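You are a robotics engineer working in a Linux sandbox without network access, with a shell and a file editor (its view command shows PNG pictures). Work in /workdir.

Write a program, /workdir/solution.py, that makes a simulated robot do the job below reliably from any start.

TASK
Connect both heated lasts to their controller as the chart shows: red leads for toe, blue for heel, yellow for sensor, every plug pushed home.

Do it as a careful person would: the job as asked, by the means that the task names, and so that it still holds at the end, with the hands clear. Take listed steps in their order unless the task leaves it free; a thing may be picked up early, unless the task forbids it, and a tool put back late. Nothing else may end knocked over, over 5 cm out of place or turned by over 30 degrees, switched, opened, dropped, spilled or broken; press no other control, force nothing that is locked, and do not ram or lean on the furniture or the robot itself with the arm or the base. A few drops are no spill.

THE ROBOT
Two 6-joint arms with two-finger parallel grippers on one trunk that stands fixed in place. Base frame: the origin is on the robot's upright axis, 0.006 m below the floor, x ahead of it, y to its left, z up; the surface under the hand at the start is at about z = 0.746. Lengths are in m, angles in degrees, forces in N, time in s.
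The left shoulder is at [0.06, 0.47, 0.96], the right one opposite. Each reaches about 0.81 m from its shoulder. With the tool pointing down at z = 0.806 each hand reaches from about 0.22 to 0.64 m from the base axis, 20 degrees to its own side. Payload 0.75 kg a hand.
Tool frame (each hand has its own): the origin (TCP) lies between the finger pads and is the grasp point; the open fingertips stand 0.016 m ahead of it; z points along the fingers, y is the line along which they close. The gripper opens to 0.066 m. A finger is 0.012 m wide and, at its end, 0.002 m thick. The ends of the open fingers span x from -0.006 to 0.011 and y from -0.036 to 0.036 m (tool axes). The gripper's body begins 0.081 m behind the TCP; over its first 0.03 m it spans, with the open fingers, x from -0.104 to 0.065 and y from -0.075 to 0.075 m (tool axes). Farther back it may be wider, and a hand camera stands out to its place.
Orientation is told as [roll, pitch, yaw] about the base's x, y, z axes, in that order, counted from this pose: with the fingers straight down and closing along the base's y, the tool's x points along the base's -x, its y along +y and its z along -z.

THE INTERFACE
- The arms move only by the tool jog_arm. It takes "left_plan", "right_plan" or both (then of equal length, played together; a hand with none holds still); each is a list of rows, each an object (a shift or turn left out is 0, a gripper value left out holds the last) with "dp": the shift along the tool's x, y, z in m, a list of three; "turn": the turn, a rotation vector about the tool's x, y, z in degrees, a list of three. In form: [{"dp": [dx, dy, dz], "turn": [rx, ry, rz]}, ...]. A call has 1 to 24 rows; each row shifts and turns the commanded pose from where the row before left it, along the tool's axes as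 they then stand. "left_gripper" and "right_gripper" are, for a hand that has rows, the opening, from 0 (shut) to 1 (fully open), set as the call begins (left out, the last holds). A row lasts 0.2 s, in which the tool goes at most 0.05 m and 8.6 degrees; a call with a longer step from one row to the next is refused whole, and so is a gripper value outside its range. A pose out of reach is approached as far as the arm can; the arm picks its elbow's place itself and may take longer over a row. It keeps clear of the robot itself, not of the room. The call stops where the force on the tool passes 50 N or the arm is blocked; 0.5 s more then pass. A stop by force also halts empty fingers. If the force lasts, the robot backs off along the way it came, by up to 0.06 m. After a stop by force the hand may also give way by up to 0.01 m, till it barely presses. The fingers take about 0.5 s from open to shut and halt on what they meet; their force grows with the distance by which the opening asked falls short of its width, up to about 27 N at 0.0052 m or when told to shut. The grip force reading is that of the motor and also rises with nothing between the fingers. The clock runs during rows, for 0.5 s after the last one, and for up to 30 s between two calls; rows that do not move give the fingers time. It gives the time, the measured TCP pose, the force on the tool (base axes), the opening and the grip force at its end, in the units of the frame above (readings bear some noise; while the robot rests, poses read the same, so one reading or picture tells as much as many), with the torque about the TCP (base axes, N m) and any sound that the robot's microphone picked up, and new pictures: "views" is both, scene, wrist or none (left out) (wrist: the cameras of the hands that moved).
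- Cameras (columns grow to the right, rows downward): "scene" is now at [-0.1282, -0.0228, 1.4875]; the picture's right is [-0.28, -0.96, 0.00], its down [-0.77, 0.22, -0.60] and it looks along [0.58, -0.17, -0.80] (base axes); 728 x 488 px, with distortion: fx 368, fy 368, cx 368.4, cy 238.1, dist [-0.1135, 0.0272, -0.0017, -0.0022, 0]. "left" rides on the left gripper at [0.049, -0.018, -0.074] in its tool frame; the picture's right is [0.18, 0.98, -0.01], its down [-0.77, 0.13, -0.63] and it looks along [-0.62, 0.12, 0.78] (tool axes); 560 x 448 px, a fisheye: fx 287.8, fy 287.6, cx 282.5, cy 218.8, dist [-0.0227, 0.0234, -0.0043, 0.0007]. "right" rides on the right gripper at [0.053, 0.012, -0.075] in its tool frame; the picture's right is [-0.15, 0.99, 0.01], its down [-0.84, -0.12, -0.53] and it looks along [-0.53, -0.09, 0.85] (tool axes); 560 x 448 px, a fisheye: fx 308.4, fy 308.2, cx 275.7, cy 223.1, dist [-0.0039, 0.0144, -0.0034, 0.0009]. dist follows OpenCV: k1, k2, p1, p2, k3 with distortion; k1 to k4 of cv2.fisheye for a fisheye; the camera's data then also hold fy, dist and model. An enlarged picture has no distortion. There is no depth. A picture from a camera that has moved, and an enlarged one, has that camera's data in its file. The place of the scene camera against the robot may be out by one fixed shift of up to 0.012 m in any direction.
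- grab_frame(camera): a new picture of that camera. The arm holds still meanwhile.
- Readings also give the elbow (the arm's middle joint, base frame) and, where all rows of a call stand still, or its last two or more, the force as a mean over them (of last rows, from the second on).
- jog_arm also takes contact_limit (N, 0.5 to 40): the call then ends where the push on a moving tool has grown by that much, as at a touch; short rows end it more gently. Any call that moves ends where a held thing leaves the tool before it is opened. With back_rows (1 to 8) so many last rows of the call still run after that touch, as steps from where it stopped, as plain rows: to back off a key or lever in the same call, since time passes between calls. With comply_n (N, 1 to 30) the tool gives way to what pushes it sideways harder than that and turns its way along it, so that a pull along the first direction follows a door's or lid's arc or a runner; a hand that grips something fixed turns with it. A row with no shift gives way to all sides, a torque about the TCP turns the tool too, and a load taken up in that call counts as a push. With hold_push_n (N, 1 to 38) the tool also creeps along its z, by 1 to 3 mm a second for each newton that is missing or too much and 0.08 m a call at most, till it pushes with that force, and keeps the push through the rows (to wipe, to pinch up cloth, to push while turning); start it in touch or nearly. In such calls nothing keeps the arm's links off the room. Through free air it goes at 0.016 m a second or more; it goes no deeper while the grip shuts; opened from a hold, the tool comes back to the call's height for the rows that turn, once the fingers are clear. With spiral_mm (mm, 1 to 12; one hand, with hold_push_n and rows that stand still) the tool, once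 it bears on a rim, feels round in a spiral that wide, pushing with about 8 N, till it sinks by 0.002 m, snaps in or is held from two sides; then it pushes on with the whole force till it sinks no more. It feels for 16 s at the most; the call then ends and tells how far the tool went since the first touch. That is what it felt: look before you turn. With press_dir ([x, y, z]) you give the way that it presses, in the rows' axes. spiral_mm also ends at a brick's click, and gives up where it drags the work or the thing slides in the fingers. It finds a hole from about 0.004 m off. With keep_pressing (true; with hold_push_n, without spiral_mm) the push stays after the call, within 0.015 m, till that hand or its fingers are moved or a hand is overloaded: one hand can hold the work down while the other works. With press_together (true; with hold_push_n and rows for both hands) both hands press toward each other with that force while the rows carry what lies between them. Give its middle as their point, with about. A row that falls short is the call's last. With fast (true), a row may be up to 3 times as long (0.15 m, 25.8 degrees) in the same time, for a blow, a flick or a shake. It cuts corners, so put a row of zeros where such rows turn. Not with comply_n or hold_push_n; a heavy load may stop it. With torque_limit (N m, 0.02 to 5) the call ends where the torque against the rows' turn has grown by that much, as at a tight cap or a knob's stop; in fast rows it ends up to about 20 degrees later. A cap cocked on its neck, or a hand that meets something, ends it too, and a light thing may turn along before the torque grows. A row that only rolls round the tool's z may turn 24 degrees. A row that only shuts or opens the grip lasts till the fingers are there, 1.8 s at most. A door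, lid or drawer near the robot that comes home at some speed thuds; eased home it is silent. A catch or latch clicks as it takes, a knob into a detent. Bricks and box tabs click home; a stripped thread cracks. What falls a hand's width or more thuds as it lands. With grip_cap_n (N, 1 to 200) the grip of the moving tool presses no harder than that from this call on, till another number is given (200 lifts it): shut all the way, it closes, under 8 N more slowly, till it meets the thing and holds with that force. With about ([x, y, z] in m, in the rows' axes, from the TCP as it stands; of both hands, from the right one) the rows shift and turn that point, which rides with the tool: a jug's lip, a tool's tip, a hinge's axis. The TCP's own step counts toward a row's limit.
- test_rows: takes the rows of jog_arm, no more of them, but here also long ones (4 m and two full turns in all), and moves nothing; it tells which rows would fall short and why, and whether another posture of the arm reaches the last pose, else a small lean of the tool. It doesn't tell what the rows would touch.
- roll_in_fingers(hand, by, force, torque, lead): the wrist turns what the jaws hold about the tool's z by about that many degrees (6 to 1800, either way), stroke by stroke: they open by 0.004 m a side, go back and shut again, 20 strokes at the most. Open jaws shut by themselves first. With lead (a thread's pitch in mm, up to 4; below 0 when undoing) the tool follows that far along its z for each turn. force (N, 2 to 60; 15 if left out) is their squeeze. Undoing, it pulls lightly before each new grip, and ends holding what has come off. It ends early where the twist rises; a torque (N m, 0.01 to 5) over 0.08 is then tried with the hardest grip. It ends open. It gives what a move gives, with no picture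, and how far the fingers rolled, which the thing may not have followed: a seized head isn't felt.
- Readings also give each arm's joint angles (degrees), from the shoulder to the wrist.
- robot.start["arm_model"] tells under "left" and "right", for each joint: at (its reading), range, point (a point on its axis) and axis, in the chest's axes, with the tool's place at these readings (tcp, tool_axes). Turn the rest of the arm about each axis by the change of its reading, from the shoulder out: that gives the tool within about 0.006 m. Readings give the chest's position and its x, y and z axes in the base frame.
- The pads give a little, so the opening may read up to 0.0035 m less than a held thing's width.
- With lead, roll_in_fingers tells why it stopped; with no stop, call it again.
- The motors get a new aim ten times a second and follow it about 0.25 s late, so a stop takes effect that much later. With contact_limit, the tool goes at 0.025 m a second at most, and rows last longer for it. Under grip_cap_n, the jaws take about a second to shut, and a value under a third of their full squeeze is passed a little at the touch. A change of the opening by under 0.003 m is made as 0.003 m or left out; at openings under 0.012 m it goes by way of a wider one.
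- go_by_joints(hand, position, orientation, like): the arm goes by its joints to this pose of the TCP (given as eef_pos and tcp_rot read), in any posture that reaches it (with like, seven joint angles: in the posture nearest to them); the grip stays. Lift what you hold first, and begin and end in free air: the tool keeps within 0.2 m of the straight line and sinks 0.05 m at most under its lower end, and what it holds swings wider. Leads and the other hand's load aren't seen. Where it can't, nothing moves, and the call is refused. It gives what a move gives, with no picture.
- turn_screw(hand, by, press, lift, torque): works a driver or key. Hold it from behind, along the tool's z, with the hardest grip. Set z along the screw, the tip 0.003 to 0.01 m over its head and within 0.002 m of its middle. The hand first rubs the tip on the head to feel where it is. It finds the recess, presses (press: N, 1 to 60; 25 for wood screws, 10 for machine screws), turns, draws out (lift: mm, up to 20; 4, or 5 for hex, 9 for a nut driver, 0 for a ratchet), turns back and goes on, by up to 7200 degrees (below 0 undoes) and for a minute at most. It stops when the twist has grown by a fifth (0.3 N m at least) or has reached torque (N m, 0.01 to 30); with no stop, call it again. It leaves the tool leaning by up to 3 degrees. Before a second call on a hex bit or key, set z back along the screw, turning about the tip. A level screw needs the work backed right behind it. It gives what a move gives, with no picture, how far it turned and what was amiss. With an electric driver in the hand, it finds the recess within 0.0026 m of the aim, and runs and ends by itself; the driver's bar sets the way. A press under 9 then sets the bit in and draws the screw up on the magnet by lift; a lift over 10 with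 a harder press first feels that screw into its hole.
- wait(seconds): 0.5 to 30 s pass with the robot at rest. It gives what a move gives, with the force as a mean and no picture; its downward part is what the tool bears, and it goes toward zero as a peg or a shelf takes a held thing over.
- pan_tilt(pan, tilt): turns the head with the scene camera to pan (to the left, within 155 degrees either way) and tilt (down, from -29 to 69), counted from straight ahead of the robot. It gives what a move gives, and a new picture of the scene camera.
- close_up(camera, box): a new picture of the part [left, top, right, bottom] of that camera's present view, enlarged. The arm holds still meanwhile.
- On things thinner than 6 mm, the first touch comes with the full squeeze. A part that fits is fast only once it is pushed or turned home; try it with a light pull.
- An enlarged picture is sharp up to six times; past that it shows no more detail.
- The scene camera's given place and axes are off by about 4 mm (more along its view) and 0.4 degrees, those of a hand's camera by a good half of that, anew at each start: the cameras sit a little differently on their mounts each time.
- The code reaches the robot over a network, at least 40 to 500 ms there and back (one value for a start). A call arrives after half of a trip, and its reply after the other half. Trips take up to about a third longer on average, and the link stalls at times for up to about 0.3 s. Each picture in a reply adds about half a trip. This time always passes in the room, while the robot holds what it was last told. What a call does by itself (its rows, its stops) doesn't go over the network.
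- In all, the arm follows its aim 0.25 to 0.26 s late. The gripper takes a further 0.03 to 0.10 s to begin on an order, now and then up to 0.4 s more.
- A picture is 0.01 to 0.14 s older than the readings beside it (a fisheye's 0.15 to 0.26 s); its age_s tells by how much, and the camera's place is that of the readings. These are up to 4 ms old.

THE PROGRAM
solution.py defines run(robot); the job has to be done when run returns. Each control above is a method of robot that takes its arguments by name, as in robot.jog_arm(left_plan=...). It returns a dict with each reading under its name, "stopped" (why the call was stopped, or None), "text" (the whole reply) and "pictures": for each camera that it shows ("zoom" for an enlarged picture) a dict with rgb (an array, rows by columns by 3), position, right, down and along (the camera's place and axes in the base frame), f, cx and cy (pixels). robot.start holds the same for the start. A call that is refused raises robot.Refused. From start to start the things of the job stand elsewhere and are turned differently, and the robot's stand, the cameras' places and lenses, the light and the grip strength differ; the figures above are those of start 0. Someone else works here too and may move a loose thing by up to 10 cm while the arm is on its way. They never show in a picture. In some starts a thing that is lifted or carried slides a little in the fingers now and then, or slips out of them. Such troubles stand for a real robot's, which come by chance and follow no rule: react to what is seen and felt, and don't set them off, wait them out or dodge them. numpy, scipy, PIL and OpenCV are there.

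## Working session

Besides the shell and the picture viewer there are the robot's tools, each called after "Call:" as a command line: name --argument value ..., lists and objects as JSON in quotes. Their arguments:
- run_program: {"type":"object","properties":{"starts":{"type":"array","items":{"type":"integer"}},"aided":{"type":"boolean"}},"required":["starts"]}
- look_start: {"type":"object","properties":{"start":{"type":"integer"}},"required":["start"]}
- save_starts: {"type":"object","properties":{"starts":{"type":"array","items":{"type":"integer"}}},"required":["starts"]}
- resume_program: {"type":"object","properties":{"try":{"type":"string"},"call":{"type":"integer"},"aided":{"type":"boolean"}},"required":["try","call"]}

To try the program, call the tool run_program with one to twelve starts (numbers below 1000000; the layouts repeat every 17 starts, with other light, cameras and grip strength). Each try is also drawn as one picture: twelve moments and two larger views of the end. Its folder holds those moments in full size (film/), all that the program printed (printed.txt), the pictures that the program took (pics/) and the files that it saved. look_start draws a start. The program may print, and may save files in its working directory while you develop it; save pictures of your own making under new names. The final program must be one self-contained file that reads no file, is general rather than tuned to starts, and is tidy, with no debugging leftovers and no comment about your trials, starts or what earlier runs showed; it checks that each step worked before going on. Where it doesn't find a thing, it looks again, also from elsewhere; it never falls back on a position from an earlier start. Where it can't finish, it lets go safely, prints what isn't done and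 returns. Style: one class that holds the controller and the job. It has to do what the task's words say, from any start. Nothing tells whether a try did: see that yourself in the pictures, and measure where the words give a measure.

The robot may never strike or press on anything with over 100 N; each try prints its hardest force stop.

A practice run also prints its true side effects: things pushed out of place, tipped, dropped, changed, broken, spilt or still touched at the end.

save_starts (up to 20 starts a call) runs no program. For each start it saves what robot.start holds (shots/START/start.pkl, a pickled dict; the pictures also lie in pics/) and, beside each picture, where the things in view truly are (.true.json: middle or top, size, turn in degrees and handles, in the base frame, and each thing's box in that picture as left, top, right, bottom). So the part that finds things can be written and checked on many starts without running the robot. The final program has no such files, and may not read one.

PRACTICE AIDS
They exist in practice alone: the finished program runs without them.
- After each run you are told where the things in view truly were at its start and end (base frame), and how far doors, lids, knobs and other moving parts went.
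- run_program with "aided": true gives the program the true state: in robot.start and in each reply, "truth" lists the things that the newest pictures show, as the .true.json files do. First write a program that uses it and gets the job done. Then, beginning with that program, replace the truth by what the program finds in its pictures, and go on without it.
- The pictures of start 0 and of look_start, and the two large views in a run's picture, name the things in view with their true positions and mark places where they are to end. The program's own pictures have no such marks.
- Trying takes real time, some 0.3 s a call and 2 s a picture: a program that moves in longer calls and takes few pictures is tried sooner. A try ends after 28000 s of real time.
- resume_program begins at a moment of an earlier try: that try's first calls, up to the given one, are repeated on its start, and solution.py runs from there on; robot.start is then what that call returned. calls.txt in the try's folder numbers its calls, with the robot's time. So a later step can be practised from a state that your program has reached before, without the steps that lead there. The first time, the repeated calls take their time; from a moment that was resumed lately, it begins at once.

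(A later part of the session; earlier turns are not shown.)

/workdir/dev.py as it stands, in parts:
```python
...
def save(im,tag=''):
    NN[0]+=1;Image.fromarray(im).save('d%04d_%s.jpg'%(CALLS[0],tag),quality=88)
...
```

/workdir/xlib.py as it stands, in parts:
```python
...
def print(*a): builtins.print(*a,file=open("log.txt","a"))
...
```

```bash
cd /workdir && sed -n 1421,1782p solution.py
```

```text
                        ("drag", 4, lambda: self.plan_drag(end.plug, course, shown, socket, things)),
                        ("lift", 4, lambda: self.plan_lift(socket, things)))
            for kind, floor, planner in planners if end.seen else planners[2:]:
                handicap = delay + wait * (kind == "direct") + self.repeats(kind, end.plug)
                if handicap + floor < least:
                    step = planner()
                    if handicap + step.cost < least:
                        step.kind, step.socket = kind, step.socket if kind == "lift" else socket
                        best, least = step, handicap + step.cost
        return best

    # ------------------------------------------------------------ handling the leads

    def sight_plug(self, step, plug, reach):
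        """Measures a plug anew with the hand's camera."""
        camera, colour = self.camera(step.hand), COLOURS[step.socket % 3]
        pic = self.look_at(step.hand, apply(inverse(self.tool(step.hand)), plug[:3, 3]))
        best, most = None, 0.4
        for yaw, roll in np.radians([(0, 0), (-18, 0), (18, 0), (0, -30), (0, 30)]):
            guess = inverse(camera) @ plug @ pose(axes=turn(2, yaw) @ turn(0, roll))
            guess = seek_plug(pic, colour, guess, self.scale, reach)
            found, share = fit_plug(pic, colour, guess, self.scale, [0.006, 0.006, 0.006, 0.25, 0.1, 0.12])
            if share > most:
                best, most = camera @ found, share
            if most > 0.75:
                break
        if best is None:
            raise RuntimeError("the plug is not where it was")
        return best

    def sight_held(self, step):
        """Measures how the plug sits in the fingers; gives the picture and what plug and finger hide in it."""
        hand, colour = step.hand, COLOURS[step.socket % 3]
        arm, mount, opening = self.arms[hand], self.mount(hand), self.state[f"{hand}_opening"]
        if not self.holds_plug(hand):
            raise RuntimeError("the plug is not in the fingers")
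        pic = self.look_at(hand, arm.held[:3, 3])
        finger = near_finger(pic, mount, opening + PAD_GIVE)
        hidden = mask(pic, [finger], 8)
        best, most = None, 0.4
        for pitch, reach in ((0, 0), (0, 0.012), (-0.25, 0.012), (0.25, 0.012), (-0.5, 0.012), (0.5, 0.012)):
            guess = inverse(mount) @ arm.held @ pose(axes=turn(1, pitch))
            if reach:
                guess = seek_plug(pic, colour, guess, self.scale, reach)
            guess = inverse(mount) @ squared(mount @ guess)[0] @ pose(axes=turn(0, arm.cant))
            found, share = fit_plug(pic, colour, guess, self.scale, [0.005, 0.0007, 0.005, 0.05, 0.1, 0.012], hidden)
            if share > most:
                best, most = mount @ found, share + 0.02
            if most > 0.8:
                break
        if best is None:
            raise RuntimeError("the plug is not seen in the fingers")
        arm.cant = squared(best)[1]
        arm.held = best @ pose(axes=turn(0, -arm.cant))
        outlines = [pixels for _, pixels in plug_outlines(pic, inverse(mount) @ best, self.scale)]
        return pic, mask(pic, [finger, *outlines], 5)

    def sight_socket(self, step, mouth, near):
        """Measures the held plug and the socket's mouth in one picture."""
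        pic, hidden = self.sight_held(step)
        middle = [0, self.row[step.socket], 0]
        camera = pose(middle) @ inverse(mouth) @ self.camera(step.hand)
        if not near:
            camera = seek_rings(pic, camera, self.row, self.scale, 0.008, hidden)
        sigma = [0.00005 if near else 0.0005, 0.003, 0.003, 0.001, 0.001, 0.001]
        camera, shares = fit_rings(pic, camera, self.row, self.scale, middle, sigma, hidden=hidden)
        return self.camera(step.hand) @ inverse(camera) @ pose(middle) if shares[step.socket] > 0.15 else mouth

    def close_on(self, hand, plug):
        """Shuts the fingers and checks by their opening that they hold the plug and nothing else."""
        arm = self.arms[hand]
        arm.held, cant = squared(inverse(self.tool(hand)) @ plug)
        extra = self.pinch(hand) + PAD_GIVE - 2 * BODY[1] * self.scale
        on_edges = 2 * (BODY[1] - BODY_ROUND) * (abs(np.cos(cant)) + abs(np.sin(cant)) - 1)
        arm.cant = cant if extra > max(on_edges / 2, 0.0007) else 0
        if not -0.002 < extra < on_edges + 0.0018:
            raise RuntimeError("the fingers did not close on the plug's sides")

    def take_plug(self, step):
        """Homes in on a lying plug, takes it by its sides and lifts it."""
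        hand, plug, leeway = step.hand, step.handle, 0

        def over(height):
            """The tool above the grasp, turned from the plug's lie toward the planned one by up to leeway."""
            dip = np.clip(-np.arcsin(plug[2, 0]), 0, 0.4)
            lying = levelled(plug) @ pose(axes=turn(1, dip * (dip > 0.08)))
            skew = np.clip(untwist(inverse(lying) @ step.handle), -leeway, leeway) * [0, 0, 0, 1, 1, 1]
            tool = lying @ twist(skew) @ step.grasp
            return pose(height * way_up(tool)) @ tool

        def aside():
            return abs(apply(inverse(self.tool(hand)), over(0)[:3, 3])[1])

        def look(reach):
            """Measures the plug anew and checks that the hand can come down on it."""
            nonlocal plug, leeway
            plug = self.sight_plug(step, plug, reach)
            while not all(np.isfinite(self.posture_cost(hand, over(up), give=0.004)) for up in (0.002, 0.008, 0.014)):
                leeway += 0.05
                if leeway > MOST_SKEW:
                    raise RuntimeError("the plug lies out of reach")

        self.travel(hand, over(0.04), OPENING)
        look(0.018)
        self.move(hand, over(0.015))
        look(0.008)
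        if aside() > 0.003:
            self.move(hand, over(0.013))
        self.move(hand, over(0), learn=False)
        if aside() > 0.0025 or np.linalg.norm((over(0) - self.tool(hand))[:3, 3]) > 0.0035:
            self.move(hand, over(0), learn=False)
        self.close_on(hand, plug)
        self.move(hand, pose(-0.008 * plug[:3, 0]) @ over(0.04), learn=False)
        self.sight_held(step)

    def take_cable(self, step):
        """Pinches a cable, which may lie on the bench or stand in a loop above it, and lifts it."""
        hand, middle, tool = step.hand, step.handle[:3, 3], step.handle @ step.grasp
        self.travel(hand, pose([0, 0, 0.055]) @ tool, OPENING)
        pic = self.look_at(hand, apply(inverse(self.tool(hand)), middle), 0.45)
        shift = seek_cable(pic, COLOURS[step.socket % 3], self.camera(hand), step.handle,
                           np.array(self.lenses["scene"]["position"]))
        if shift is None or not np.isfinite(self.posture_cost(hand, pose(shift) @ tool, give=0.006)):
            raise RuntimeError("the cable is not where it was")
        pinch = pose([*shift[:2], max(shift[2] - 0.008, -0.0015)]) @ tool
        self.follow(hand, [pose([0, 0, 0.02]) @ pinch, pinch], 0.4, learn=False)
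        self.arms[hand].held = inverse(step.grasp)
        if not SHUT < self.pinch(hand) < 3 * CABLE_RADIUS:
            raise RuntimeError("the fingers did not close on the cable")
        self.move(hand, pose([*shift[:2], 0.035]) @ tool, learn=False)

    def anchor(self, socket):
        """Where the cable for this socket is held by its other plug, if that is in."""
        return apply(self.socket_pose(partner(socket)), [-0.03, 0, 0]) if partner(socket) in self.filled else None

    def put_down(self, step, place):
        """Lays what the hand holds on the bench and lets go."""
        tool = place @ inverse(self.arms[step.hand].held)
        tool = pose([0, 0, max(self.bench + 0.002 - apply(tool, hand_points(OPENING))[:, 2].min(), 0.001)]) @ tool
        self.travel(step.hand, pose([0, 0, 0.035]) @ tool, anchor=self.anchor(step.socket))
        self.move(step.hand, tool, learn=False)
        self.let_go(step.hand)

    def let_go(self, hand):
        """Opens the fingers a little and draws them back and up."""
        self.grip(hand, OPENING)
        self.arms[hand].held = None
        tool = self.tool(hand)
        self.follow(hand, [pose(length * way_out(tool)) @ tool for length in (0.02, 0.04, 0.06)], 0.4, learn=False)

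    def plug_in(self, step):
        """Brings the held plug's pin to its socket by sight and pushes it in.

        The soft arm gives downward and away from its shoulder as the pin touches, so the aim
        allows for that; after a miss it moves away from where the pin stood.
        """
        hand, socket, arm = step.hand, step.socket, self.arms[step.hand]
        cost, roll = self.best_roll(hand, socket, arm.held, give=0.003)
        if not np.isfinite(cost):
            raise RuntimeError("the plug sits badly in the fingers")
        pin = PIN[COLOURS[socket % 3]] * self.scale
        tip = pose([BODY[0] * self.scale + pin, 0, 0])
        mouth = self.panel @ pose([0, self.row[socket], 0])
        allowance = np.array([0, 0.0004 * np.sign(arm.shoulder[1]), 0.0005])

        def before(gap):
            return mouth @ pose(allowance - [gap, 0, 0], turn(0, roll)) @ inverse(arm.held @ tip)

        def offset():
            return (inverse(mouth) @ self.tool(hand) @ arm.held @ tip)[:3, 3]

        def futile():
            """Whether the pin stands on the socket's rim or the fingers have slid along the plug."""
            return not 0.0012 < offset()[0] < pin + 0.0045

        def lookout():
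            return before(0.03) @ pose([0, 0.5 * self.mount(hand)[1, 3], 0])

        self.travel(hand, lookout(), anchor=self.anchor(socket))
        for _ in range(6):
            mouth = self.sight_socket(step, mouth, near=False)
            for gap in (0.02, 0.013):
                self.move(hand, before(gap))
            mouth = self.sight_socket(step, mouth, near=True)
            for gap in (0.008, 0.003):
                self.move(hand, before(gap))
            aside = np.linalg.norm((offset() - allowance)[1:])
            if aside > 0.01:
                raise RuntimeError("the hand is held back")
            if aside < 0.002:
                self.move(hand, before(-0.004), learn=False)
                if self.push_home(step, before(0)[:3, :3], futile) or offset()[0] > 0.0045:
                    self.filled[socket], self.rolls[socket] = 0.0, roll
                    self.let_go(hand)
                    return
                allowance = np.clip(allowance - 0.0004 * unit(offset() * [0, 1, 1]), -0.0012, 0.0012)
            self.move(hand, pose(-0.015 * mouth[:3, 0]) @ self.tool(hand), learn=False)
            self.move(hand, lookout(), learn=False)
        raise RuntimeError("the pin did not go in")

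    def regrip(self, step):
        """Grips a plug that is in its socket."""
        hand, plug = step.hand, step.handle

        def behind(length):
            tool = pose(plug[:3, 3], step.handle[:3, :3]) @ step.grasp
            return pose(length * way_out(tool)) @ tool

        self.travel(hand, behind(0.05), OPENING)
        self.move(hand, behind(0.025))
        plug = self.sight_plug(step, plug, 0.006)
        for length in (0.012, 0):
            self.move(hand, behind(length))
        try:
            self.close_on(hand, plug)
        except self.setbacks:
            self.let_go(hand)
            raise

    def press_in(self, step):
        """Pushes home a plug that is only partly in its socket."""
        self.regrip(step)
        tool = self.tool(step.hand)
        self.push_home(step, (step.handle @ step.grasp)[:3, :3],
                       lambda: not -0.004 < (self.tool(step.hand) - tool)[:3, 3] @ self.panel[:3, 0] < 0.014)
        self.filled[step.socket] = 0.0
        self.let_go(step.hand)

    def lift_lead(self, step):
        """Pulls a plug out again and lifts its lead clear of whatever the loose end lies under."""
        hand, arm, inward = step.hand, self.arms[step.hand], self.panel[:3, 0]
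        self.regrip(step)
        out = self.tool(hand)[:3, 3] @ inward - 0.016
        with contextlib.suppress(*self.setbacks):
            for force in range(5, 30, 3):
                if self.tool(hand)[:3, 3] @ inward > out:
                    self.push(hand, -force * inward, arm.held[:3, 3], (step.handle @ step.grasp)[:3, :3])
            self.relax(hand)
        if self.tool(hand)[:3, 3] @ inward > out or not self.holds_plug(hand):
            self.let_go(hand)
            raise RuntimeError("the plug did not come out")
        self.sounds["pop"] -= step.source in self.home
        self.home.discard(step.source)
        del self.filled[step.source]
        for tool in step.way:
            self.travel(hand, tool)

    def push_home(self, step, axes, futile):
        """Pushes harder step by step, at last with a wiggle, until the plug is heard to snap in.

        Once the arm has been stopped at some force, the pushes stay below that.
        """
        hand, most = step.hand, np.inf
        self.sounds["snap"] = 0
        ramp = [(force, 0, 0) for force in (6, 11, 15, 19, 23)]
        wiggle = [(force, *rock) for force in (21, 26, 32) for rock in ((0, 2), (0, -2), (2, 0), (-2, 0), (0, 0))]
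        for force, pitch, yaw in ramp + wiggle:
            rocked = turn(1, np.radians(pitch)) @ turn(2, np.radians(yaw)) @ axes
            try:
                self.push(hand, min(force, most) * self.panel[:3, 0], self.arms[hand].held[:3, 3], rocked)
            except self.setbacks:
                most = min(force, most) - 3
            if self.sounds["snap"] or futile() or not self.holds_plug(hand) or most < 15:
                break
        with contextlib.suppress(*self.setbacks):
            self.relax(hand)
        if self.sounds["snap"]:
            self.home.add(step.socket)
        return step.socket in self.home

    # ------------------------------------------------------------ the whole job

    def recover(self, step):
        """After a setback, lays down what the hand still holds."""
        hand, arm = step.hand, self.arms[step.hand]
        if arm.held is None or self.state[f"{hand}_opening"] < SHUT:
            return
        plug = self.tool(hand) @ arm.held
        x, _, z = apply(inverse(self.panel), plug[:3, 3])
        if plug[2, 3] > self.bench + 0.02:
            if x > -0.045:
                self.move(hand, pose(-0.03 * self.panel[:3, 0]) @ self.tool(hand), learn=False)
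            shift = [min(-0.1 - x, 0), 0, (BODY[2] - SOCKET_HEIGHT) * self.scale - z]
            self.put_down(step, pose(self.panel[:3, :3] @ shift) @ levelled(plug))

    def shed(self, hand):
        """Shuts and opens the raised fingers until they shut on nothing, since a cable may cling to one."""
        roomy = self.clearance(apply(self.tool(hand), hand_points(FULL_OPENING))) > 0.003
        for _ in range(10):
            with contextlib.suppress(*self.setbacks):
                self.grip(hand, 0)
                empty = self.state[f"{hand}_opening"] < SHUT
                self.grip(hand, FULL_OPENING if roomy and not empty else OPENING)
                if empty:
                    return

    def withdraw(self, hand, from_cable=False):
        """Lets go and parks the hand; if it is stopped on the way, it frees its fingers and rises a little."""
        for attempt in range(4):
            with contextlib.suppress(*self.setbacks):
                if attempt:
                    self.shed(hand)
                if self.arms[hand].held is not None or attempt:
                    self.let_go(hand)
                if from_cable:
                    self.shed(hand)
                return self.park(hand)
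        raise RuntimeError(f"the {hand} hand could not be drawn clear")

    def carry_out(self, step):
        """Takes one step and leaves the hand empty and parked, whether the step worked or not."""
        self.attempts[step.socket] += 1
        self.tried.append(step)
        try:
            if step.kind == "press":
                self.press_in(step)
            elif step.kind in ("direct", "lift"):
                (self.take_plug if step.kind == "direct" else self.lift_lead)(step)
                self.plug_in(step)
            else:
                (self.take_plug if step.kind == "shift" else self.take_cable)(step)
                self.put_down(step, step.place)
        except self.setbacks:
            with contextlib.suppress(*self.setbacks):
                self.recover(step)
        self.withdraw(step.hand, from_cable=step.kind == "drag")

    def prepare(self):
        for hand in HANDS:
            self.park(hand)
        self.find_panel()
        for hand in HANDS:
            self.calibrate(hand)

    def connect(self):
        """Looks, takes one step and looks again, until every plug is home or no step is left."""
        thorough = False
        while True:
            leads = self.survey(thorough)
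            step = self.choose(leads)
            if len(self.home) == 12 or (step is None and thorough):
                return
            if step is not None:
                self.carry_out(step)
            thorough = step is None or step.kind == "drag"

    def work(self):
        """Does the job and prints how far it got."""
        try:
            self.prepare()
            self.connect()
        except self.setbacks as trouble:
            print(f"Stopped: {trouble}.")
        for socket in sorted(set(range(12)) - self.home):
            fault = "is not pushed home" if socket in self.filled else "is not in"
            print(f"Not done: the {COLOURS[socket % 3]} plug for the {GROUPS[socket // 3]} {fault}.")
        if len(self.home) == 12:
            print("All twelve plugs are home.")


def run(robot):
    Wiring(robot).work()
```

```bash
cd /workdir && cp solution.py v/final_v31.py && md5sum solution.py v/core_v31.py
```

```text
a68a5fab3a35f45f4b65533600ffab5c  solution.py
a68a5fab3a35f45f4b65533600ffab5c  v/core_v31.py
```

Call:
run_program --starts '[364,365,366,367,368,369,370,371,372,373,374,375]'

```text
start 364: the program ran to its end; ended at 976 s after 514 calls; force stops 0; side effects: none; picture: runs/060_start364/film.png
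truly, at the start (base frame, m): red lead middle [0.228, 0.24, 0.742]; red plug middle [0.246, 0.409, 0.746], turned -89.0 degrees; red plug middle [0.189, 0.072, 0.746], turned -145.0 degrees; blue lead middle [0.415, 0.37, 0.743]; blue plug middle [0.405, 0.529, 0.746], turned -6.0 degrees; blue plug middle [0.384, 0.203, 0.746], turned -109.0 degrees; yellow lead middle [0.397, 0.231, 0.742]; yellow plug middle [0.357, 0.401, 0.746], turned -28.0 degrees; yellow plug middle [0.398, 0.056, 0.746], turned -111.0 degrees; red lead middle [0.373, -0.069, 0.743]; red plug middle [0.333, 0.099, 0.746], turned -126.0 degrees; red plug middle [0.414, -0.23, 0.746], turned -98.0 degrees; blue lead middle [0.308, -0.072, 0.742]; blue plug middle [0.265, 0.097, 0.746], turned -58.0 degrees; blue plug middle [0.354, -0.24, 0.746], turned -93.0 degrees; yellow lead middle [0.297, -0.185, 0.742]
truly, at the end (base frame, m): red lead middle [0.357, 0.283, 0.766]; red plug middle [0.43, 0.385, 0.78], turned 36.0 degrees; red plug middle [0.44, 0.187, 0.781], turned -99.0 degrees; blue lead middle [0.361, 0.235, 0.766]; blue plug middle [0.432, 0.34, 0.781], turned 10.0 degrees; blue plug middle [0.441, 0.142, 0.78], turned 178.0 degrees; yellow lead middle [0.359, 0.195, 0.764]; yellow plug middle [0.435, 0.296, 0.781], turned 36.0 degrees; yellow plug middle [0.446, 0.098, 0.781], turned -109.0 degrees; red lead middle [0.37, -0.051, 0.762]; red plug middle [0.445, 0.053, 0.781], turned 0.0 degrees; red plug middle [0.452, -0.145, 0.78], turned 132.0 degrees; blue lead middle [0.371, -0.094, 0.766]; blue plug middle [0.447, 0.009, 0.78], turned -2.0 degrees; blue plug middle [0.455, -0.189, 0.781], turned 140.0 degrees; yellow lead middle [0.372, -0.138, 0.768]
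All twelve plugs are home.

start 365: the program ran to its end; ended at 748 s after 385 calls; force stops 0; side effects: none; picture: runs/060_start365/film.png
truly, at the start (base frame, m): red lead middle [0.288, 0.29, 0.736]; red plug middle [0.289, 0.462, 0.74], turned -120.0 degrees; red plug middle [0.289, 0.121, 0.74], turned -51.0 degrees; blue lead middle [0.347, 0.195, 0.738]; blue plug middle [0.36, 0.352, 0.74], turned -132.0 degrees; blue plug middle [0.432, 0.052, 0.74], turned 141.0 degrees; yellow lead middle [0.347, 0.269, 0.736]; yellow plug middle [0.395, 0.438, 0.74], turned -127.0 degrees; yellow plug middle [0.341, 0.097, 0.74], turned -108.0 degrees; red lead middle [0.314, -0.181, 0.736]; red plug middle [0.257, -0.04, 0.74], turned -8.0 degrees; red plug middle [0.253, -0.321, 0.74], turned -170.0 degrees; blue lead middle [0.434, -0.227, 0.736]; blue plug middle [0.429, -0.058, 0.74], turned -69.0 degrees; blue plug middle [0.459, -0.4, 0.74], turned -131.0 degrees; yellow lead middle [0.38, -0.281, 0.736]
truly, at the end (base frame, m): red lead middle [0.406, 0.218, 0.763]; red plug middle [0.489, 0.312, 0.777], turned -71.0 degrees; red plug middle [0.488, 0.122, 0.777], turned 155.0 degrees; blue lead middle [0.407, 0.168, 0.758]; blue plug middle [0.489, 0.265, 0.777], turned 63.0 degrees; blue plug middle [0.488, 0.074, 0.777], turned 158.0 degrees; yellow lead middle [0.406, 0.122, 0.761]; yellow plug middle [0.491, 0.217, 0.777], turned 60.0 degrees; yellow plug middle [0.491, 0.026, 0.777], turned 164.0 degrees; red lead middle [0.408, -0.125, 0.762]; red plug middle [0.488, -0.021, 0.777], turned -8.0 degrees; red plug middle [0.488, -0.212, 0.777], turned -91.0 degrees; blue lead middle [0.407, -0.169, 0.759]; blue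 plug middle [0.488, -0.069, 0.777], turned 7.0 degrees; blue plug middle [0.488, -0.26, 0.777], turned 153.0 degrees; yellow lead middle [0.405, -0.212, 0.762]
All twelve plugs are home.

start 366: the program ran to its end; ended at 852 s after 423 calls; force stops 0; side effects: none; picture: runs/060_start366/film.png
truly, at the start (base frame, m): red lead middle [0.362, 0.231, 0.753]; red plug middle [0.401, 0.393, 0.756], turned 164.0 degrees; red plug middle [0.342, 0.064, 0.756], turned -15.0 degrees; blue lead middle [0.518, 0.16, 0.751]; blue plug middle [0.515, 0.331, 0.754], turned -71.0 degrees; blue plug middle [0.517, -0.014, 0.754], turned -112.0 degrees; yellow lead middle [0.354, 0.18, 0.752]; yellow plug middle [0.346, 0.355, 0.755], turned -73.0 degrees; yellow plug middle [0.343, 0.004, 0.754], turned -103.0 degrees; red lead middle [0.359, -0.261, 0.752]; red plug middle [0.382, -0.092, 0.755], turned -78.0 degrees; red plug middle [0.328, -0.432, 0.754], turned -7.0 degrees; blue lead middle [0.383, -0.211, 0.757]; blue plug middle [0.47, -0.103, 0.755], turned -159.0 degrees; blue plug middle [0.439, -0.339, 0.755], turned -44.0 degrees; yellow lead middle [0.365, -0.3, 0.753]
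truly, at the end (base frame, m): red lead middle [0.451, 0.166, 0.778]; red plug middle [0.537, 0.255, 0.789], turned 63.0 degrees; red plug middle [0.524, 0.058, 0.79], turned -5.0 degrees; blue lead middle [0.448, 0.119, 0.775]; blue plug middle [0.534, 0.211, 0.789], turned 3.0 degrees; blue plug middle [0.522, 0.014, 0.789], turned 161.0 degrees; yellow lead middle [0.444, 0.073, 0.777]; yellow plug middle [0.533, 0.166, 0.789], turned 50.0 degrees; yellow plug middle [0.521, -0.031, 0.789], turned 91.0 degrees; red lead middle [0.43, -0.166, 0.774]; red plug middle [0.516, -0.076, 0.789], turned 14.0 degrees; red plug middle [0.501, -0.272, 0.789], turned -172.0 degrees; blue lead middle [0.427, -0.217, 0.772]; blue plug middle [0.512, -0.12, 0.789], turned -11.0 degrees; blue plug middle [0.498, -0.317, 0.789], turned 176.0 degrees; yellow lead middle [0.423, -0.258, 0.775]
All twelve plugs are home.

start 367: the program ran to its end; ended at 794 s after 430 calls; force stops 0; side effects: none; picture: runs/060_start367/film.png
truly, at the start (base frame, m): red lead middle [0.31, 0.189, 0.748]; red plug middle [0.249, 0.352, 0.752], turned -37.0 degrees; red plug middle [0.389, 0.033, 0.752], turned -94.0 degrees; blue lead middle [0.325, 0.299, 0.748]; blue plug middle [0.328, 0.471, 0.752], turned -90.0 degrees; blue plug middle [0.363, 0.13, 0.752], turned -98.0 degrees; yellow lead middle [0.421, 0.297, 0.749]; yellow plug middle [0.37, 0.459, 0.752], turned 78.0 degrees; yellow plug middle [0.49, 0.137, 0.752], turned -105.0 degrees; red lead middle [0.496, -0.216, 0.75]; red plug middle [0.521, -0.045, 0.752], turned 43.0 degrees; red plug middle [0.515, -0.388, 0.752], turned -76.0 degrees; blue lead middle [0.495, -0.207, 0.749]; blue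 plug middle [0.477, -0.039, 0.752], turned -76.0 degrees; blue plug middle [0.557, -0.351, 0.752], turned -20.0 degrees; yellow lead middle [0.318, -0.244, 0.748]
truly, at the end (base frame, m): red lead middle [0.413, 0.232, 0.777]; red plug middle [0.484, 0.337, 0.789], turned 170.0 degrees; red plug middle [0.507, 0.147, 0.788], turned 170.0 degrees; blue lead middle [0.418, 0.186, 0.775]; blue plug middle [0.489, 0.289, 0.789], turned 43.0 degrees; blue plug middle [0.513, 0.1, 0.789], turned 111.0 degrees; yellow lead middle [0.426, 0.145, 0.774]; yellow plug middle [0.498, 0.242, 0.789], turned -80.0 degrees; yellow plug middle [0.52, 0.053, 0.789], turned 144.0 degrees; red lead middle [0.455, -0.104, 0.773]; red plug middle [0.524, 0.005, 0.789], turned -83.0 degrees; red plug middle [0.547, -0.185, 0.789], turned -144.0 degrees; blue lead middle [0.463, -0.153, 0.771]; blue plug middle [0.53, -0.042, 0.789], turned 23.0 degrees; blue plug middle [0.553, -0.232, 0.789], turned -103.0 degrees; yellow lead middle [0.466, -0.197, 0.776]
All twelve plugs are home.

start 368: the program ran to its end; ended at 731 s after 381 calls; force stops 0; side effects: none; picture: runs/060_start368/film.png
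truly, at the start (base frame, m): red lead middle [0.294, 0.167, 0.741]; red plug middle [0.257, 0.328, 0.745], turned -35.0 degrees; red plug middle [0.233, 0.014, 0.745], turned -141.0 degrees; blue lead middle [0.4, 0.223, 0.742]; blue plug middle [0.409, 0.39, 0.745], turned -91.0 degrees; blue plug middle [0.454, 0.066, 0.745], turned -122.0 degrees; yellow lead middle [0.361, 0.22, 0.741]; yellow plug middle [0.367, 0.397, 0.745], turned -73.0 degrees; yellow plug middle [0.342, 0.043, 0.745], turned -140.0 degrees; red lead middle [0.296, -0.263, 0.741]; red plug middle [0.268, -0.094, 0.745], turned -60.0 degrees; red plug middle [0.269, -0.431, 0.745], turned 160.0 degrees; blue lead middle [0.439, -0.296, 0.742]; blue plug middle [0.465, -0.139, 0.746], turned -138.0 degrees; blue plug middle [0.449, -0.468, 0.745], turned -127.0 degrees; yellow lead middle [0.397, -0.175, 0.741]
truly, at the end (base frame, m): red lead middle [0.386, 0.204, 0.772]; red plug middle [0.461, 0.305, 0.783], turned 174.0 degrees; red plug middle [0.477, 0.114, 0.782], turned 164.0 degrees; blue lead middle [0.392, 0.154, 0.765]; blue plug middle [0.465, 0.258, 0.782], turned -25.0 degrees; blue plug middle [0.48, 0.067, 0.782], turned 169.0 degrees; yellow lead middle [0.394, 0.109, 0.768]; yellow plug middle [0.471, 0.211, 0.782], turned 41.0 degrees; yellow plug middle [0.486, 0.02, 0.782], turned -89.0 degrees; red lead middle [0.414, -0.133, 0.769]; red plug middle [0.488, -0.027, 0.782], turned 48.0 degrees; red plug middle [0.503, -0.219, 0.782], turned 126.0 degrees; blue lead middle [0.421, -0.179, 0.765]; blue plug middle [0.492, -0.075, 0.782], turned -25.0 degrees; blue plug middle [0.507, -0.266, 0.782], turned -101.0 degrees; yellow lead middle [0.421, -0.224, 0.767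]
All twelve plugs are home.

start 369: the program ran to its end; ended at 869 s after 461 calls; force stops 0; side effects: none; picture: runs/060_start369/film.png
truly, at the start (base frame, m): red lead middle [0.297, 0.152, 0.73]; red plug middle [0.384, 0.282, 0.738], turned -112.0 degrees; red plug middle [0.321, 0.001, 0.738], turned -64.0 degrees; blue lead middle [0.477, 0.138, 0.736]; blue plug middle [0.596, 0.256, 0.738], turned -179.0 degrees; blue plug middle [0.419, -0.009, 0.738], turned -146.0 degrees; yellow lead middle [0.508, 0.177, 0.734]; yellow plug middle [0.559, 0.331, 0.738], turned -122.0 degrees; yellow plug middle [0.503, 0.015, 0.738], turned -110.0 degrees; red lead middle [0.367, -0.292, 0.734]; red plug middle [0.422, -0.129, 0.738], turned -102.0 degrees; red plug middle [0.297, -0.448, 0.738], turned -128.0 degrees; blue lead middle [0.336, -0.213, 0.734]; blue plug middle [0.404, -0.054, 0.738], turned -118.0 degrees; blue plug middle [0.282, -0.377, 0.738], turned -114.0 degrees; yellow lead middle [0.45, -0.335, 0.734]
truly, at the end (base frame, m): red lead middle [0.501, 0.138, 0.761]; red plug middle [0.602, 0.206, 0.774], turned 2.0 degrees; red plug middle [0.554, 0.018, 0.774], turned 154.0 degrees; blue lead middle [0.49, 0.086, 0.754]; blue plug middle [0.591, 0.161, 0.774], turned 59.0 degrees; blue plug middle [0.543, -0.027, 0.774], turned 83.0 degrees; yellow lead middle [0.479, 0.044, 0.756]; yellow plug middle [0.582, 0.116, 0.774], turned -87.0 degrees; yellow plug middle [0.533, -0.072, 0.774], turned -105.0 degrees; red lead middle [0.416, -0.191, 0.76]; red plug middle [0.52, -0.116, 0.774], turned -67.0 degrees; red plug middle [0.471, -0.304, 0.774], turned -112.0 degrees; blue lead middle [0.404,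 -0.233, 0.762]; blue plug middle [0.508, -0.161, 0.774], turned 22.0 degrees; blue plug middle [0.458, -0.348, 0.774], turned -113.0 degrees; yellow lead middle [0.393, -0.281, 0.758]
All twelve plugs are home.

start 370: the program ran to its end; ended at 729 s after 393 calls; force stops 0; side effects: none; picture: runs/060_start370/film.png
truly, at the start (base frame, m): red lead middle [0.366, 0.243, 0.752]; red plug middle [0.34, 0.389, 0.756], turned -47.0 degrees; red plug middle [0.283, 0.101, 0.756], turned -125.0 degrees; blue lead middle [0.502, 0.342, 0.752]; blue plug middle [0.514, 0.51, 0.756], turned -105.0 degrees; blue plug middle [0.521, 0.173, 0.756], turned -149.0 degrees; yellow lead middle [0.421, 0.252, 0.752]; yellow plug middle [0.443, 0.427, 0.756], turned -168.0 degrees; yellow plug middle [0.421, 0.078, 0.756], turned -95.0 degrees; red lead middle [0.387, -0.133, 0.752]; red plug middle [0.455, 0.026, 0.756], turned -106.0 degrees; red plug middle [0.33, -0.297, 0.756], turned -110.0 degrees; blue lead middle [0.398, -0.268, 0.752]; blue plug middle [0.443, -0.103, 0.756], turned -68.0 degrees; blue plug middle [0.41, -0.437, 0.756], turned -115.0 degrees; yellow lead middle [0.317, -0.173, 0.752]
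truly, at the end (base frame, m): red lead middle [0.458, 0.236, 0.78]; red plug middle [0.546, 0.331, 0.794], turned -100.0 degrees; red plug middle [0.529, 0.139, 0.793], turned -168.0 degrees; blue lead middle [0.453, 0.196, 0.774]; blue plug middle [0.542, 0.284, 0.793], turned -18.0 degrees; blue plug middle [0.524, 0.093, 0.793], turned -124.0 degrees; yellow lead middle [0.448, 0.144, 0.776]; yellow plug middle [0.54, 0.236, 0.793], turned 11.0 degrees; yellow plug middle [0.523, 0.045, 0.793], turned 123.0 degrees; red lead middle [0.425, -0.087, 0.778]; red plug middle [0.515, -0.001, 0.793], turned 84.0 degrees; red plug middle [0.498, -0.192, 0.793], turned 174.0 degrees; blue lead middle [0.421, -0.138, 0.775]; blue plug middle [0.512, -0.048, 0.792], turned -57.0 degrees; blue plug middle [0.494, -0.239, 0.793], turned 160.0 degrees; yellow lead middle [0.416, -0.185, 0.78]
All twelve plugs are home.

start 371: the program ran to its end; ended at 757 s after 403 calls; force stops 0; side effects: none; picture: runs/060_start371/film.png
truly, at the start (base frame, m): red lead middle [0.352, 0.197, 0.737]; red plug middle [0.403, 0.363, 0.741], turned -101.0 degrees; red plug middle [0.312, 0.028, 0.741], turned -122.0 degrees; blue lead middle [0.475, 0.162, 0.739]; blue plug middle [0.527, 0.313, 0.742], turned -133.0 degrees; blue plug middle [0.511, -0.002, 0.741], turned -115.0 degrees; yellow lead middle [0.463, 0.295, 0.737]; yellow plug middle [0.431, 0.464, 0.741], turned -19.0 degrees; yellow plug middle [0.511, 0.133, 0.741], turned -128.0 degrees; red lead middle [0.355, -0.193, 0.741]; red plug middle [0.303, -0.034, 0.741], turned -62.0 degrees; red plug middle [0.306, -0.333, 0.741], turned -149.0 degrees; blue lead middle [0.491, -0.242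, 0.737]; blue plug middle [0.451, -0.083, 0.741], turned -62.0 degrees; blue plug middle [0.487, -0.414, 0.741], turned -121.0 degrees; yellow lead middle [0.361, -0.245, 0.737]
truly, at the end (base frame, m): red lead middle [0.457, 0.213, 0.766]; red plug middle [0.537, 0.311, 0.777], turned -68.0 degrees; red plug middle [0.541, 0.116, 0.777], turned 7.0 degrees; blue lead middle [0.459, 0.167, 0.761]; blue plug middle [0.538, 0.266, 0.776], turned 46.0 degrees; blue plug middle [0.541, 0.07, 0.776], turned 177.0 degrees; yellow lead middle [0.459, 0.122, 0.763]; yellow plug middle [0.54, 0.22, 0.776], turned -23.0 degrees; yellow plug middle [0.544, 0.025, 0.776], turned 155.0 degrees; red lead middle [0.462, -0.12, 0.764]; red plug middle [0.542, -0.021, 0.776], turned 8.0 degrees; red plug middle [0.545, -0.216, 0.777], turned 104.0 degrees; blue lead middle [0.464, -0.165, 0.76]; blue plug middle [0.543, -0.066, 0.776], turned 35.0 degrees; blue plug middle [0.545, -0.262, 0.777], turned 105.0 degrees; yellow lead middle [0.465, -0.208, 0.762]
All twelve plugs are home.

start 372: the program ran to its end; ended at 865 s after 422 calls; force stops 0; side effects: none; picture: runs/060_start372/film.png
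truly, at the start (base frame, m): red lead middle [0.221, 0.033, 0.752]; red plug middle [0.213, 0.188, 0.757], turned 41.0 degrees; red plug middle [0.321, -0.094, 0.757], turned -37.0 degrees; blue lead middle [0.449, 0.165, 0.753]; blue plug middle [0.358, 0.308, 0.757], turned -42.0 degrees; blue plug middle [0.468, -0.002, 0.757], turned -94.0 degrees; yellow lead middle [0.412, -0.008, 0.753]; yellow plug middle [0.409, 0.168, 0.757], turned -20.0 degrees; yellow plug middle [0.477, -0.16, 0.757], turned -79.0 degrees; red lead middle [0.414, -0.301, 0.753]; red plug middle [0.357, -0.137, 0.757], turned -83.0 degrees; red plug middle [0.475, -0.462, 0.757], turned -68.0 degrees; blue lead middle [0.533, -0.359, 0.753]; blue plug middle [0.45, -0.214, 0.757], turned -47.0 degrees; blue plug middle [0.562, -0.531, 0.757], turned -97.0 degrees; yellow lead middle [0.359, -0.378, 0.753]
truly, at the end (base frame, m): red lead middle [0.393, 0.081, 0.782]; red plug middle [0.45, 0.193, 0.794], turned 105.0 degrees; red plug middle [0.499, 0.009, 0.794], turned -109.0 degrees; blue lead middle [0.407, 0.032, 0.78]; blue plug middle [0.462, 0.147, 0.794], turned 8.0 degrees; blue plug middle [0.511, -0.037, 0.794], turned -100.0 degrees; yellow lead middle [0.418, -0.01, 0.777]; yellow plug middle [0.476, 0.101, 0.794], turned 64.0 degrees; yellow plug middle [0.524, -0.083, 0.794], turned -120.0 degrees; red lead middle [0.48, -0.241, 0.777]; red plug middle [0.535, -0.13, 0.794], turned 50.0 degrees; red plug middle [0.583, -0.314, 0.794], turned -76.0 degrees; blue lead middle [0.494, -0.289, 0.774]; blue plug middle [0.547, -0.176, 0.794], turned 33.0 degrees; blue plug middle [0.596, -0.36, 0.794], turned 105.0 degrees; yellow lead middle [0.504, -0.335, 0.778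]
All twelve plugs are home.

start 373: the program ran to its end; ended at 912 s after 473 calls; force stops 0; side effects: none; picture: runs/060_start373/film.png
truly, at the start (base frame, m): red lead middle [0.429, 0.165, 0.739]; red plug middle [0.473, 0.323, 0.743], turned -101.0 degrees; red plug middle [0.469, 0.003, 0.743], turned -93.0 degrees; blue lead middle [0.505, 0.054, 0.739]; blue plug middle [0.514, 0.229, 0.743], turned -53.0 degrees; blue plug middle [0.488, -0.119, 0.743], turned -122.0 degrees; yellow lead middle [0.292, 0.118, 0.739]; yellow plug middle [0.352, 0.269, 0.743], turned -90.0 degrees; yellow plug middle [0.345, -0.025, 0.743], turned -34.0 degrees; red lead middle [0.358, -0.214, 0.74]; red plug middle [0.362, -0.057, 0.743], turned 166.0 degrees; red plug middle [0.427, -0.345, 0.743], turned 28.0 degrees; blue lead middle [0.478, -0.24, 0.739]; blue plug middle [0.436, -0.074, 0.743], turned -44.0 degrees; blue plug middle [0.467, -0.412, 0.743], turned -133.0 degrees; yellow lead middle [0.352, -0.348, 0.741]
truly, at the end (base frame, m): red lead middle [0.461, 0.103, 0.764]; red plug middle [0.548, 0.195, 0.778], turned -27.0 degrees; red plug middle [0.534, -0.001, 0.778], turned -172.0 degrees; blue lead middle [0.459, 0.06, 0.762]; blue plug middle [0.545, 0.149, 0.779], turned -178.0 degrees; blue plug middle [0.531, -0.046, 0.778], turned 89.0 degrees; yellow lead middle [0.454, 0.007, 0.768]; yellow plug middle [0.544, 0.104, 0.778], turned 13.0 degrees; yellow plug middle [0.53, -0.092, 0.778], turned 88.0 degrees; red lead middle [0.441, -0.239, 0.768]; red plug middle [0.524, -0.137, 0.778], turned 53.0 degrees; red plug middle [0.509, -0.332, 0.778], turned -178.0 degrees; blue lead middle [0.435, -0.273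, 0.759]; blue plug middle [0.521, -0.182, 0.778], turned 18.0 degrees; blue plug middle [0.506, -0.377, 0.778], turned 160.0 degrees; yellow lead middle [0.435, -0.313, 0.758]
All twelve plugs are home.

start 374: the program ran to its end; ended at 914 s after 431 calls; force stops 0; side effects: none; picture: runs/060_start374/film.png
truly, at the start (base frame, m): red lead middle [0.375, 0.097, 0.749]; red plug middle [0.361, 0.269, 0.753], turned -58.0 degrees; red plug middle [0.325, -0.065, 0.753], turned -116.0 degrees; blue lead middle [0.534, 0.135, 0.749]; blue plug middle [0.522, 0.311, 0.753], turned -74.0 degrees; blue plug middle [0.55, -0.04, 0.753], turned -105.0 degrees; yellow lead middle [0.5, 0.046, 0.749]; yellow plug middle [0.488, 0.213, 0.753], turned -76.0 degrees; yellow plug middle [0.43, -0.113, 0.753], turned -152.0 degrees; red lead middle [0.433, -0.393, 0.749]; red plug middle [0.465, -0.235, 0.754], turned -123.0 degrees; red plug middle [0.483, -0.552, 0.753], turned -68.0 degrees; blue lead middle [0.462, -0.309, 0.749]; blue plug middle [0.349, -0.178, 0.753], turned -33.0 degrees; blue plug middle [0.562, -0.453, 0.753], turned -103.0 degrees; yellow lead middle [0.342, -0.415, 0.749]
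truly, at the end (base frame, m): red lead middle [0.453, 0.082, 0.777]; red plug middle [0.528, 0.184, 0.791], turned 17.0 degrees; red plug middle [0.545, -0.005, 0.791], turned 98.0 degrees; blue lead middle [0.458, 0.035, 0.776]; blue plug middle [0.533, 0.136, 0.791], turned 15.0 degrees; blue plug middle [0.549, -0.053, 0.791], turned -94.0 degrees; yellow lead middle [0.463, -0.011, 0.772]; yellow plug middle [0.538, 0.089, 0.791], turned 77.0 degrees; yellow plug middle [0.555, -0.101, 0.791], turned -120.0 degrees; red lead middle [0.488, -0.254, 0.769]; red plug middle [0.557, -0.149, 0.791], turned 65.0 degrees; red plug middle [0.572, -0.338, 0.791], turned -84.0 degrees; blue lead middle [0.49, -0.292, 0.767]; blue plug middle [0.561, -0.197, 0.791], turned 21.0 degrees; blue plug middle [0.576, -0.386, 0.79], turned -90.0 degrees; yellow lead middle [0.49, -0.342, 0.774]
All twelve plugs are home.

start 375: the program ran to its end; ended at 849 s after 445 calls; force stops 0; side effects: none; picture: runs/060_start375/film.png
truly, at the start (base frame, m): red lead middle [0.288, 0.091, 0.749]; red plug middle [0.343, 0.238, 0.751], turned -120.0 degrees; red plug middle [0.334, -0.067, 0.751], turned -105.0 degrees; blue lead middle [0.296, 0.102, 0.748]; blue plug middle [0.219, 0.257, 0.751], turned -42.0 degrees; blue plug middle [0.355, -0.062, 0.751], turned -105.0 degrees; yellow lead middle [0.46, 0.2, 0.748]; yellow plug middle [0.411, 0.369, 0.751], turned -96.0 degrees; yellow plug middle [0.48, 0.034, 0.751], turned -109.0 degrees; red lead middle [0.447, -0.225, 0.748]; red plug middle [0.456, -0.052, 0.751], turned -77.0 degrees; red plug middle [0.441, -0.399, 0.751], turned -117.0 degrees; blue lead middle [0.491, -0.306,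 0.748]; blue plug middle [0.492, -0.138, 0.751], turned -70.0 degrees; blue plug middle [0.565, -0.454, 0.751], turned -83.0 degrees; yellow lead middle [0.366, -0.346, 0.748]
truly, at the end (base frame, m): red lead middle [0.411, 0.149, 0.769]; red plug middle [0.469, 0.262, 0.786], turned 41.0 degrees; red plug middle [0.508, 0.07, 0.786], turned -179.0 degrees; blue lead middle [0.424, 0.105, 0.772]; blue plug middle [0.478, 0.219, 0.786], turned 75.0 degrees; blue plug middle [0.517, 0.026, 0.786], turned -82.0 degrees; yellow lead middle [0.43, 0.067, 0.765]; yellow plug middle [0.487, 0.176, 0.786], turned 63.0 degrees; yellow plug middle [0.528, -0.017, 0.786], turned 102.0 degrees; red lead middle [0.475, -0.174, 0.773]; red plug middle [0.534, -0.062, 0.786], turned 97.0 degrees; red plug middle [0.572, -0.256, 0.786], turned -110.0 degrees; blue lead middle [0.484, -0.219, 0.771]; blue plug middle [0.543, -0.106, 0.786], turned -79.0 degrees; blue plug middle [0.581, -0.299, 0.786], turned -80.0 degrees; yellow lead middle [0.491, -0.262, 0.775]
All twelve plugs are home.
```

```bash
cd /workdir && ls runs/060_start364 runs/060_start364/film && ls runs/060_start364/pics | tail -8
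```

```text
runs/060_start364:
calls.txt
film
film.png
pics
printed.txt
solution.py

runs/060_start364/film:
00_0s.png
01_42s.png
02_74s.png
03_121s.png
04_174s.png
05_225s.png
06_318s.png
07_398s.png
08_558s.png
09_764s.png
10_848s.png
11_976s.png
550_zoom.json
550_zoom.png
563_zoom.json
563_zoom.png
564_zoom.json
564_zoom.png
565_zoom.json
565_zoom.png
```

View /workdir/runs/060_start364/film.png

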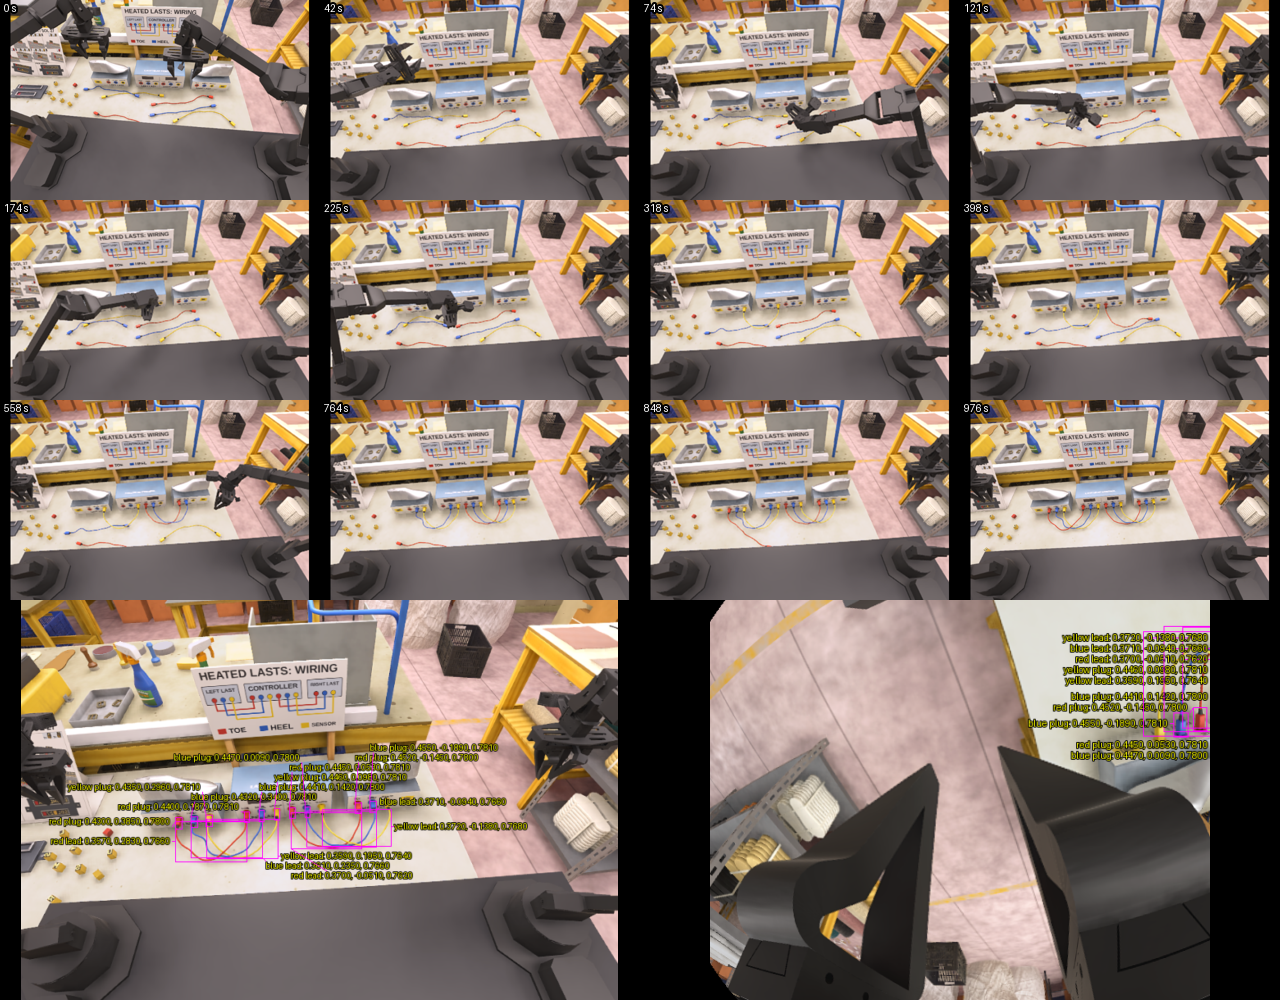

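```bash
cd /workdir && cat > /tmp/endcheck.py <<'E'
import glob,json,sys,numpy as np,cv2
from PIL import Image
sys.path.insert(0,'/workdir')
rows=[]
for d in sorted(glob.glob('runs/060_start*')):
    fs=sorted(glob.glob(d+'/pics/*_zoom.png'),key=lambda f:int(f.split('/')[-1].split('_')[0]))[-3:]
    ims=[np.array(Image.open(f).convert('RGB')) for f in fs]
    print(d,[f.split('/')[-1] for f in fs],[i.shape for i in ims])
    ims=[cv2.resize(i,(int(i.shape[1]*380/i.shape[0]),380),interpolation=cv2.INTER_AREA) for i in ims]
    r=np.concatenate(ims,1).copy()
    cv2.putText(r,d[-3:],(5,30),0,1,(0,0,0),3)
    rows.append(r)
w=max(r.shape[1] for r in rows)
rows=[np.pad(r,((0,0),(0,w-r.shape[1]),(0,0))) for r in rows]
for k in range(3):
    Image.fromarray(np.concatenate(rows[4*k:4*k+4],0)).save(f'/tmp/end{k}.png')
E
python /tmp/endcheck.py; head -5 runs/060_start364/calls.txt; tail -5 runs/060_start364/calls.txt
```

```text
runs/060_start364 ['563_zoom.png', '564_zoom.png', '565_zoom.png'] [(485, 728, 3), (485, 728, 3), (485, 728, 3)]
runs/060_start365 ['432_zoom.png', '433_zoom.png', '434_zoom.png'] [(485, 728, 3), (485, 728, 3), (485, 728, 3)]
runs/060_start366 ['470_zoom.png', '471_zoom.png', '472_zoom.png'] [(485, 728, 3), (485, 728, 3), (485, 728, 3)]
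runs/060_start367 ['475_zoom.png', '476_zoom.png', '477_zoom.png'] [(485, 728, 3), (485, 728, 3), (485, 728, 3)]
runs/060_start368 ['427_zoom.png', '428_zoom.png', '429_zoom.png'] [(485, 728, 3), (485, 728, 3), (485, 728, 3)]
runs/060_start369 ['511_zoom.png', '512_zoom.png', '513_zoom.png'] [(485, 728, 3), (485, 728, 3), (485, 728, 3)]
runs/060_start370 ['438_zoom.png', '439_zoom.png', '440_zoom.png'] [(485, 728, 3), (485, 728, 3), (485, 728, 3)]
runs/060_start371 ['449_zoom.png', '450_zoom.png', '451_zoom.png'] [(485, 728, 3), (485, 728, 3), (485, 728, 3)]
runs/060_start372 ['471_zoom.png', '472_zoom.png', '473_zoom.png'] [(485, 728, 3), (485, 728, 3), (485, 728, 3)]
runs/060_start373 ['521_zoom.png', '522_zoom.png', '523_zoom.png'] [(485, 728, 3), (485, 728, 3), (485, 728, 3)]
runs/060_start374 ['481_zoom.png', '482_zoom.png', '483_zoom.png'] [(485, 728, 3), (485, 728, 3), (485, 728, 3)]
runs/060_start375 ['492_zoom.png', '493_zoom.png', '494_zoom.png'] [(485, 728, 3), (485, 728, 3), (485, 728, 3)]
1 1.6 s go_by_joints
2 3.7 s go_by_joints
3 4.9 s pan_tilt
4 5.0 s close_up
5 5.1 s close_up
510 974.9 s jog_arm
511 975.7 s go_by_joints
512 975.7 s close_up
513 975.8 s close_up
514 975.9 s close_up
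```

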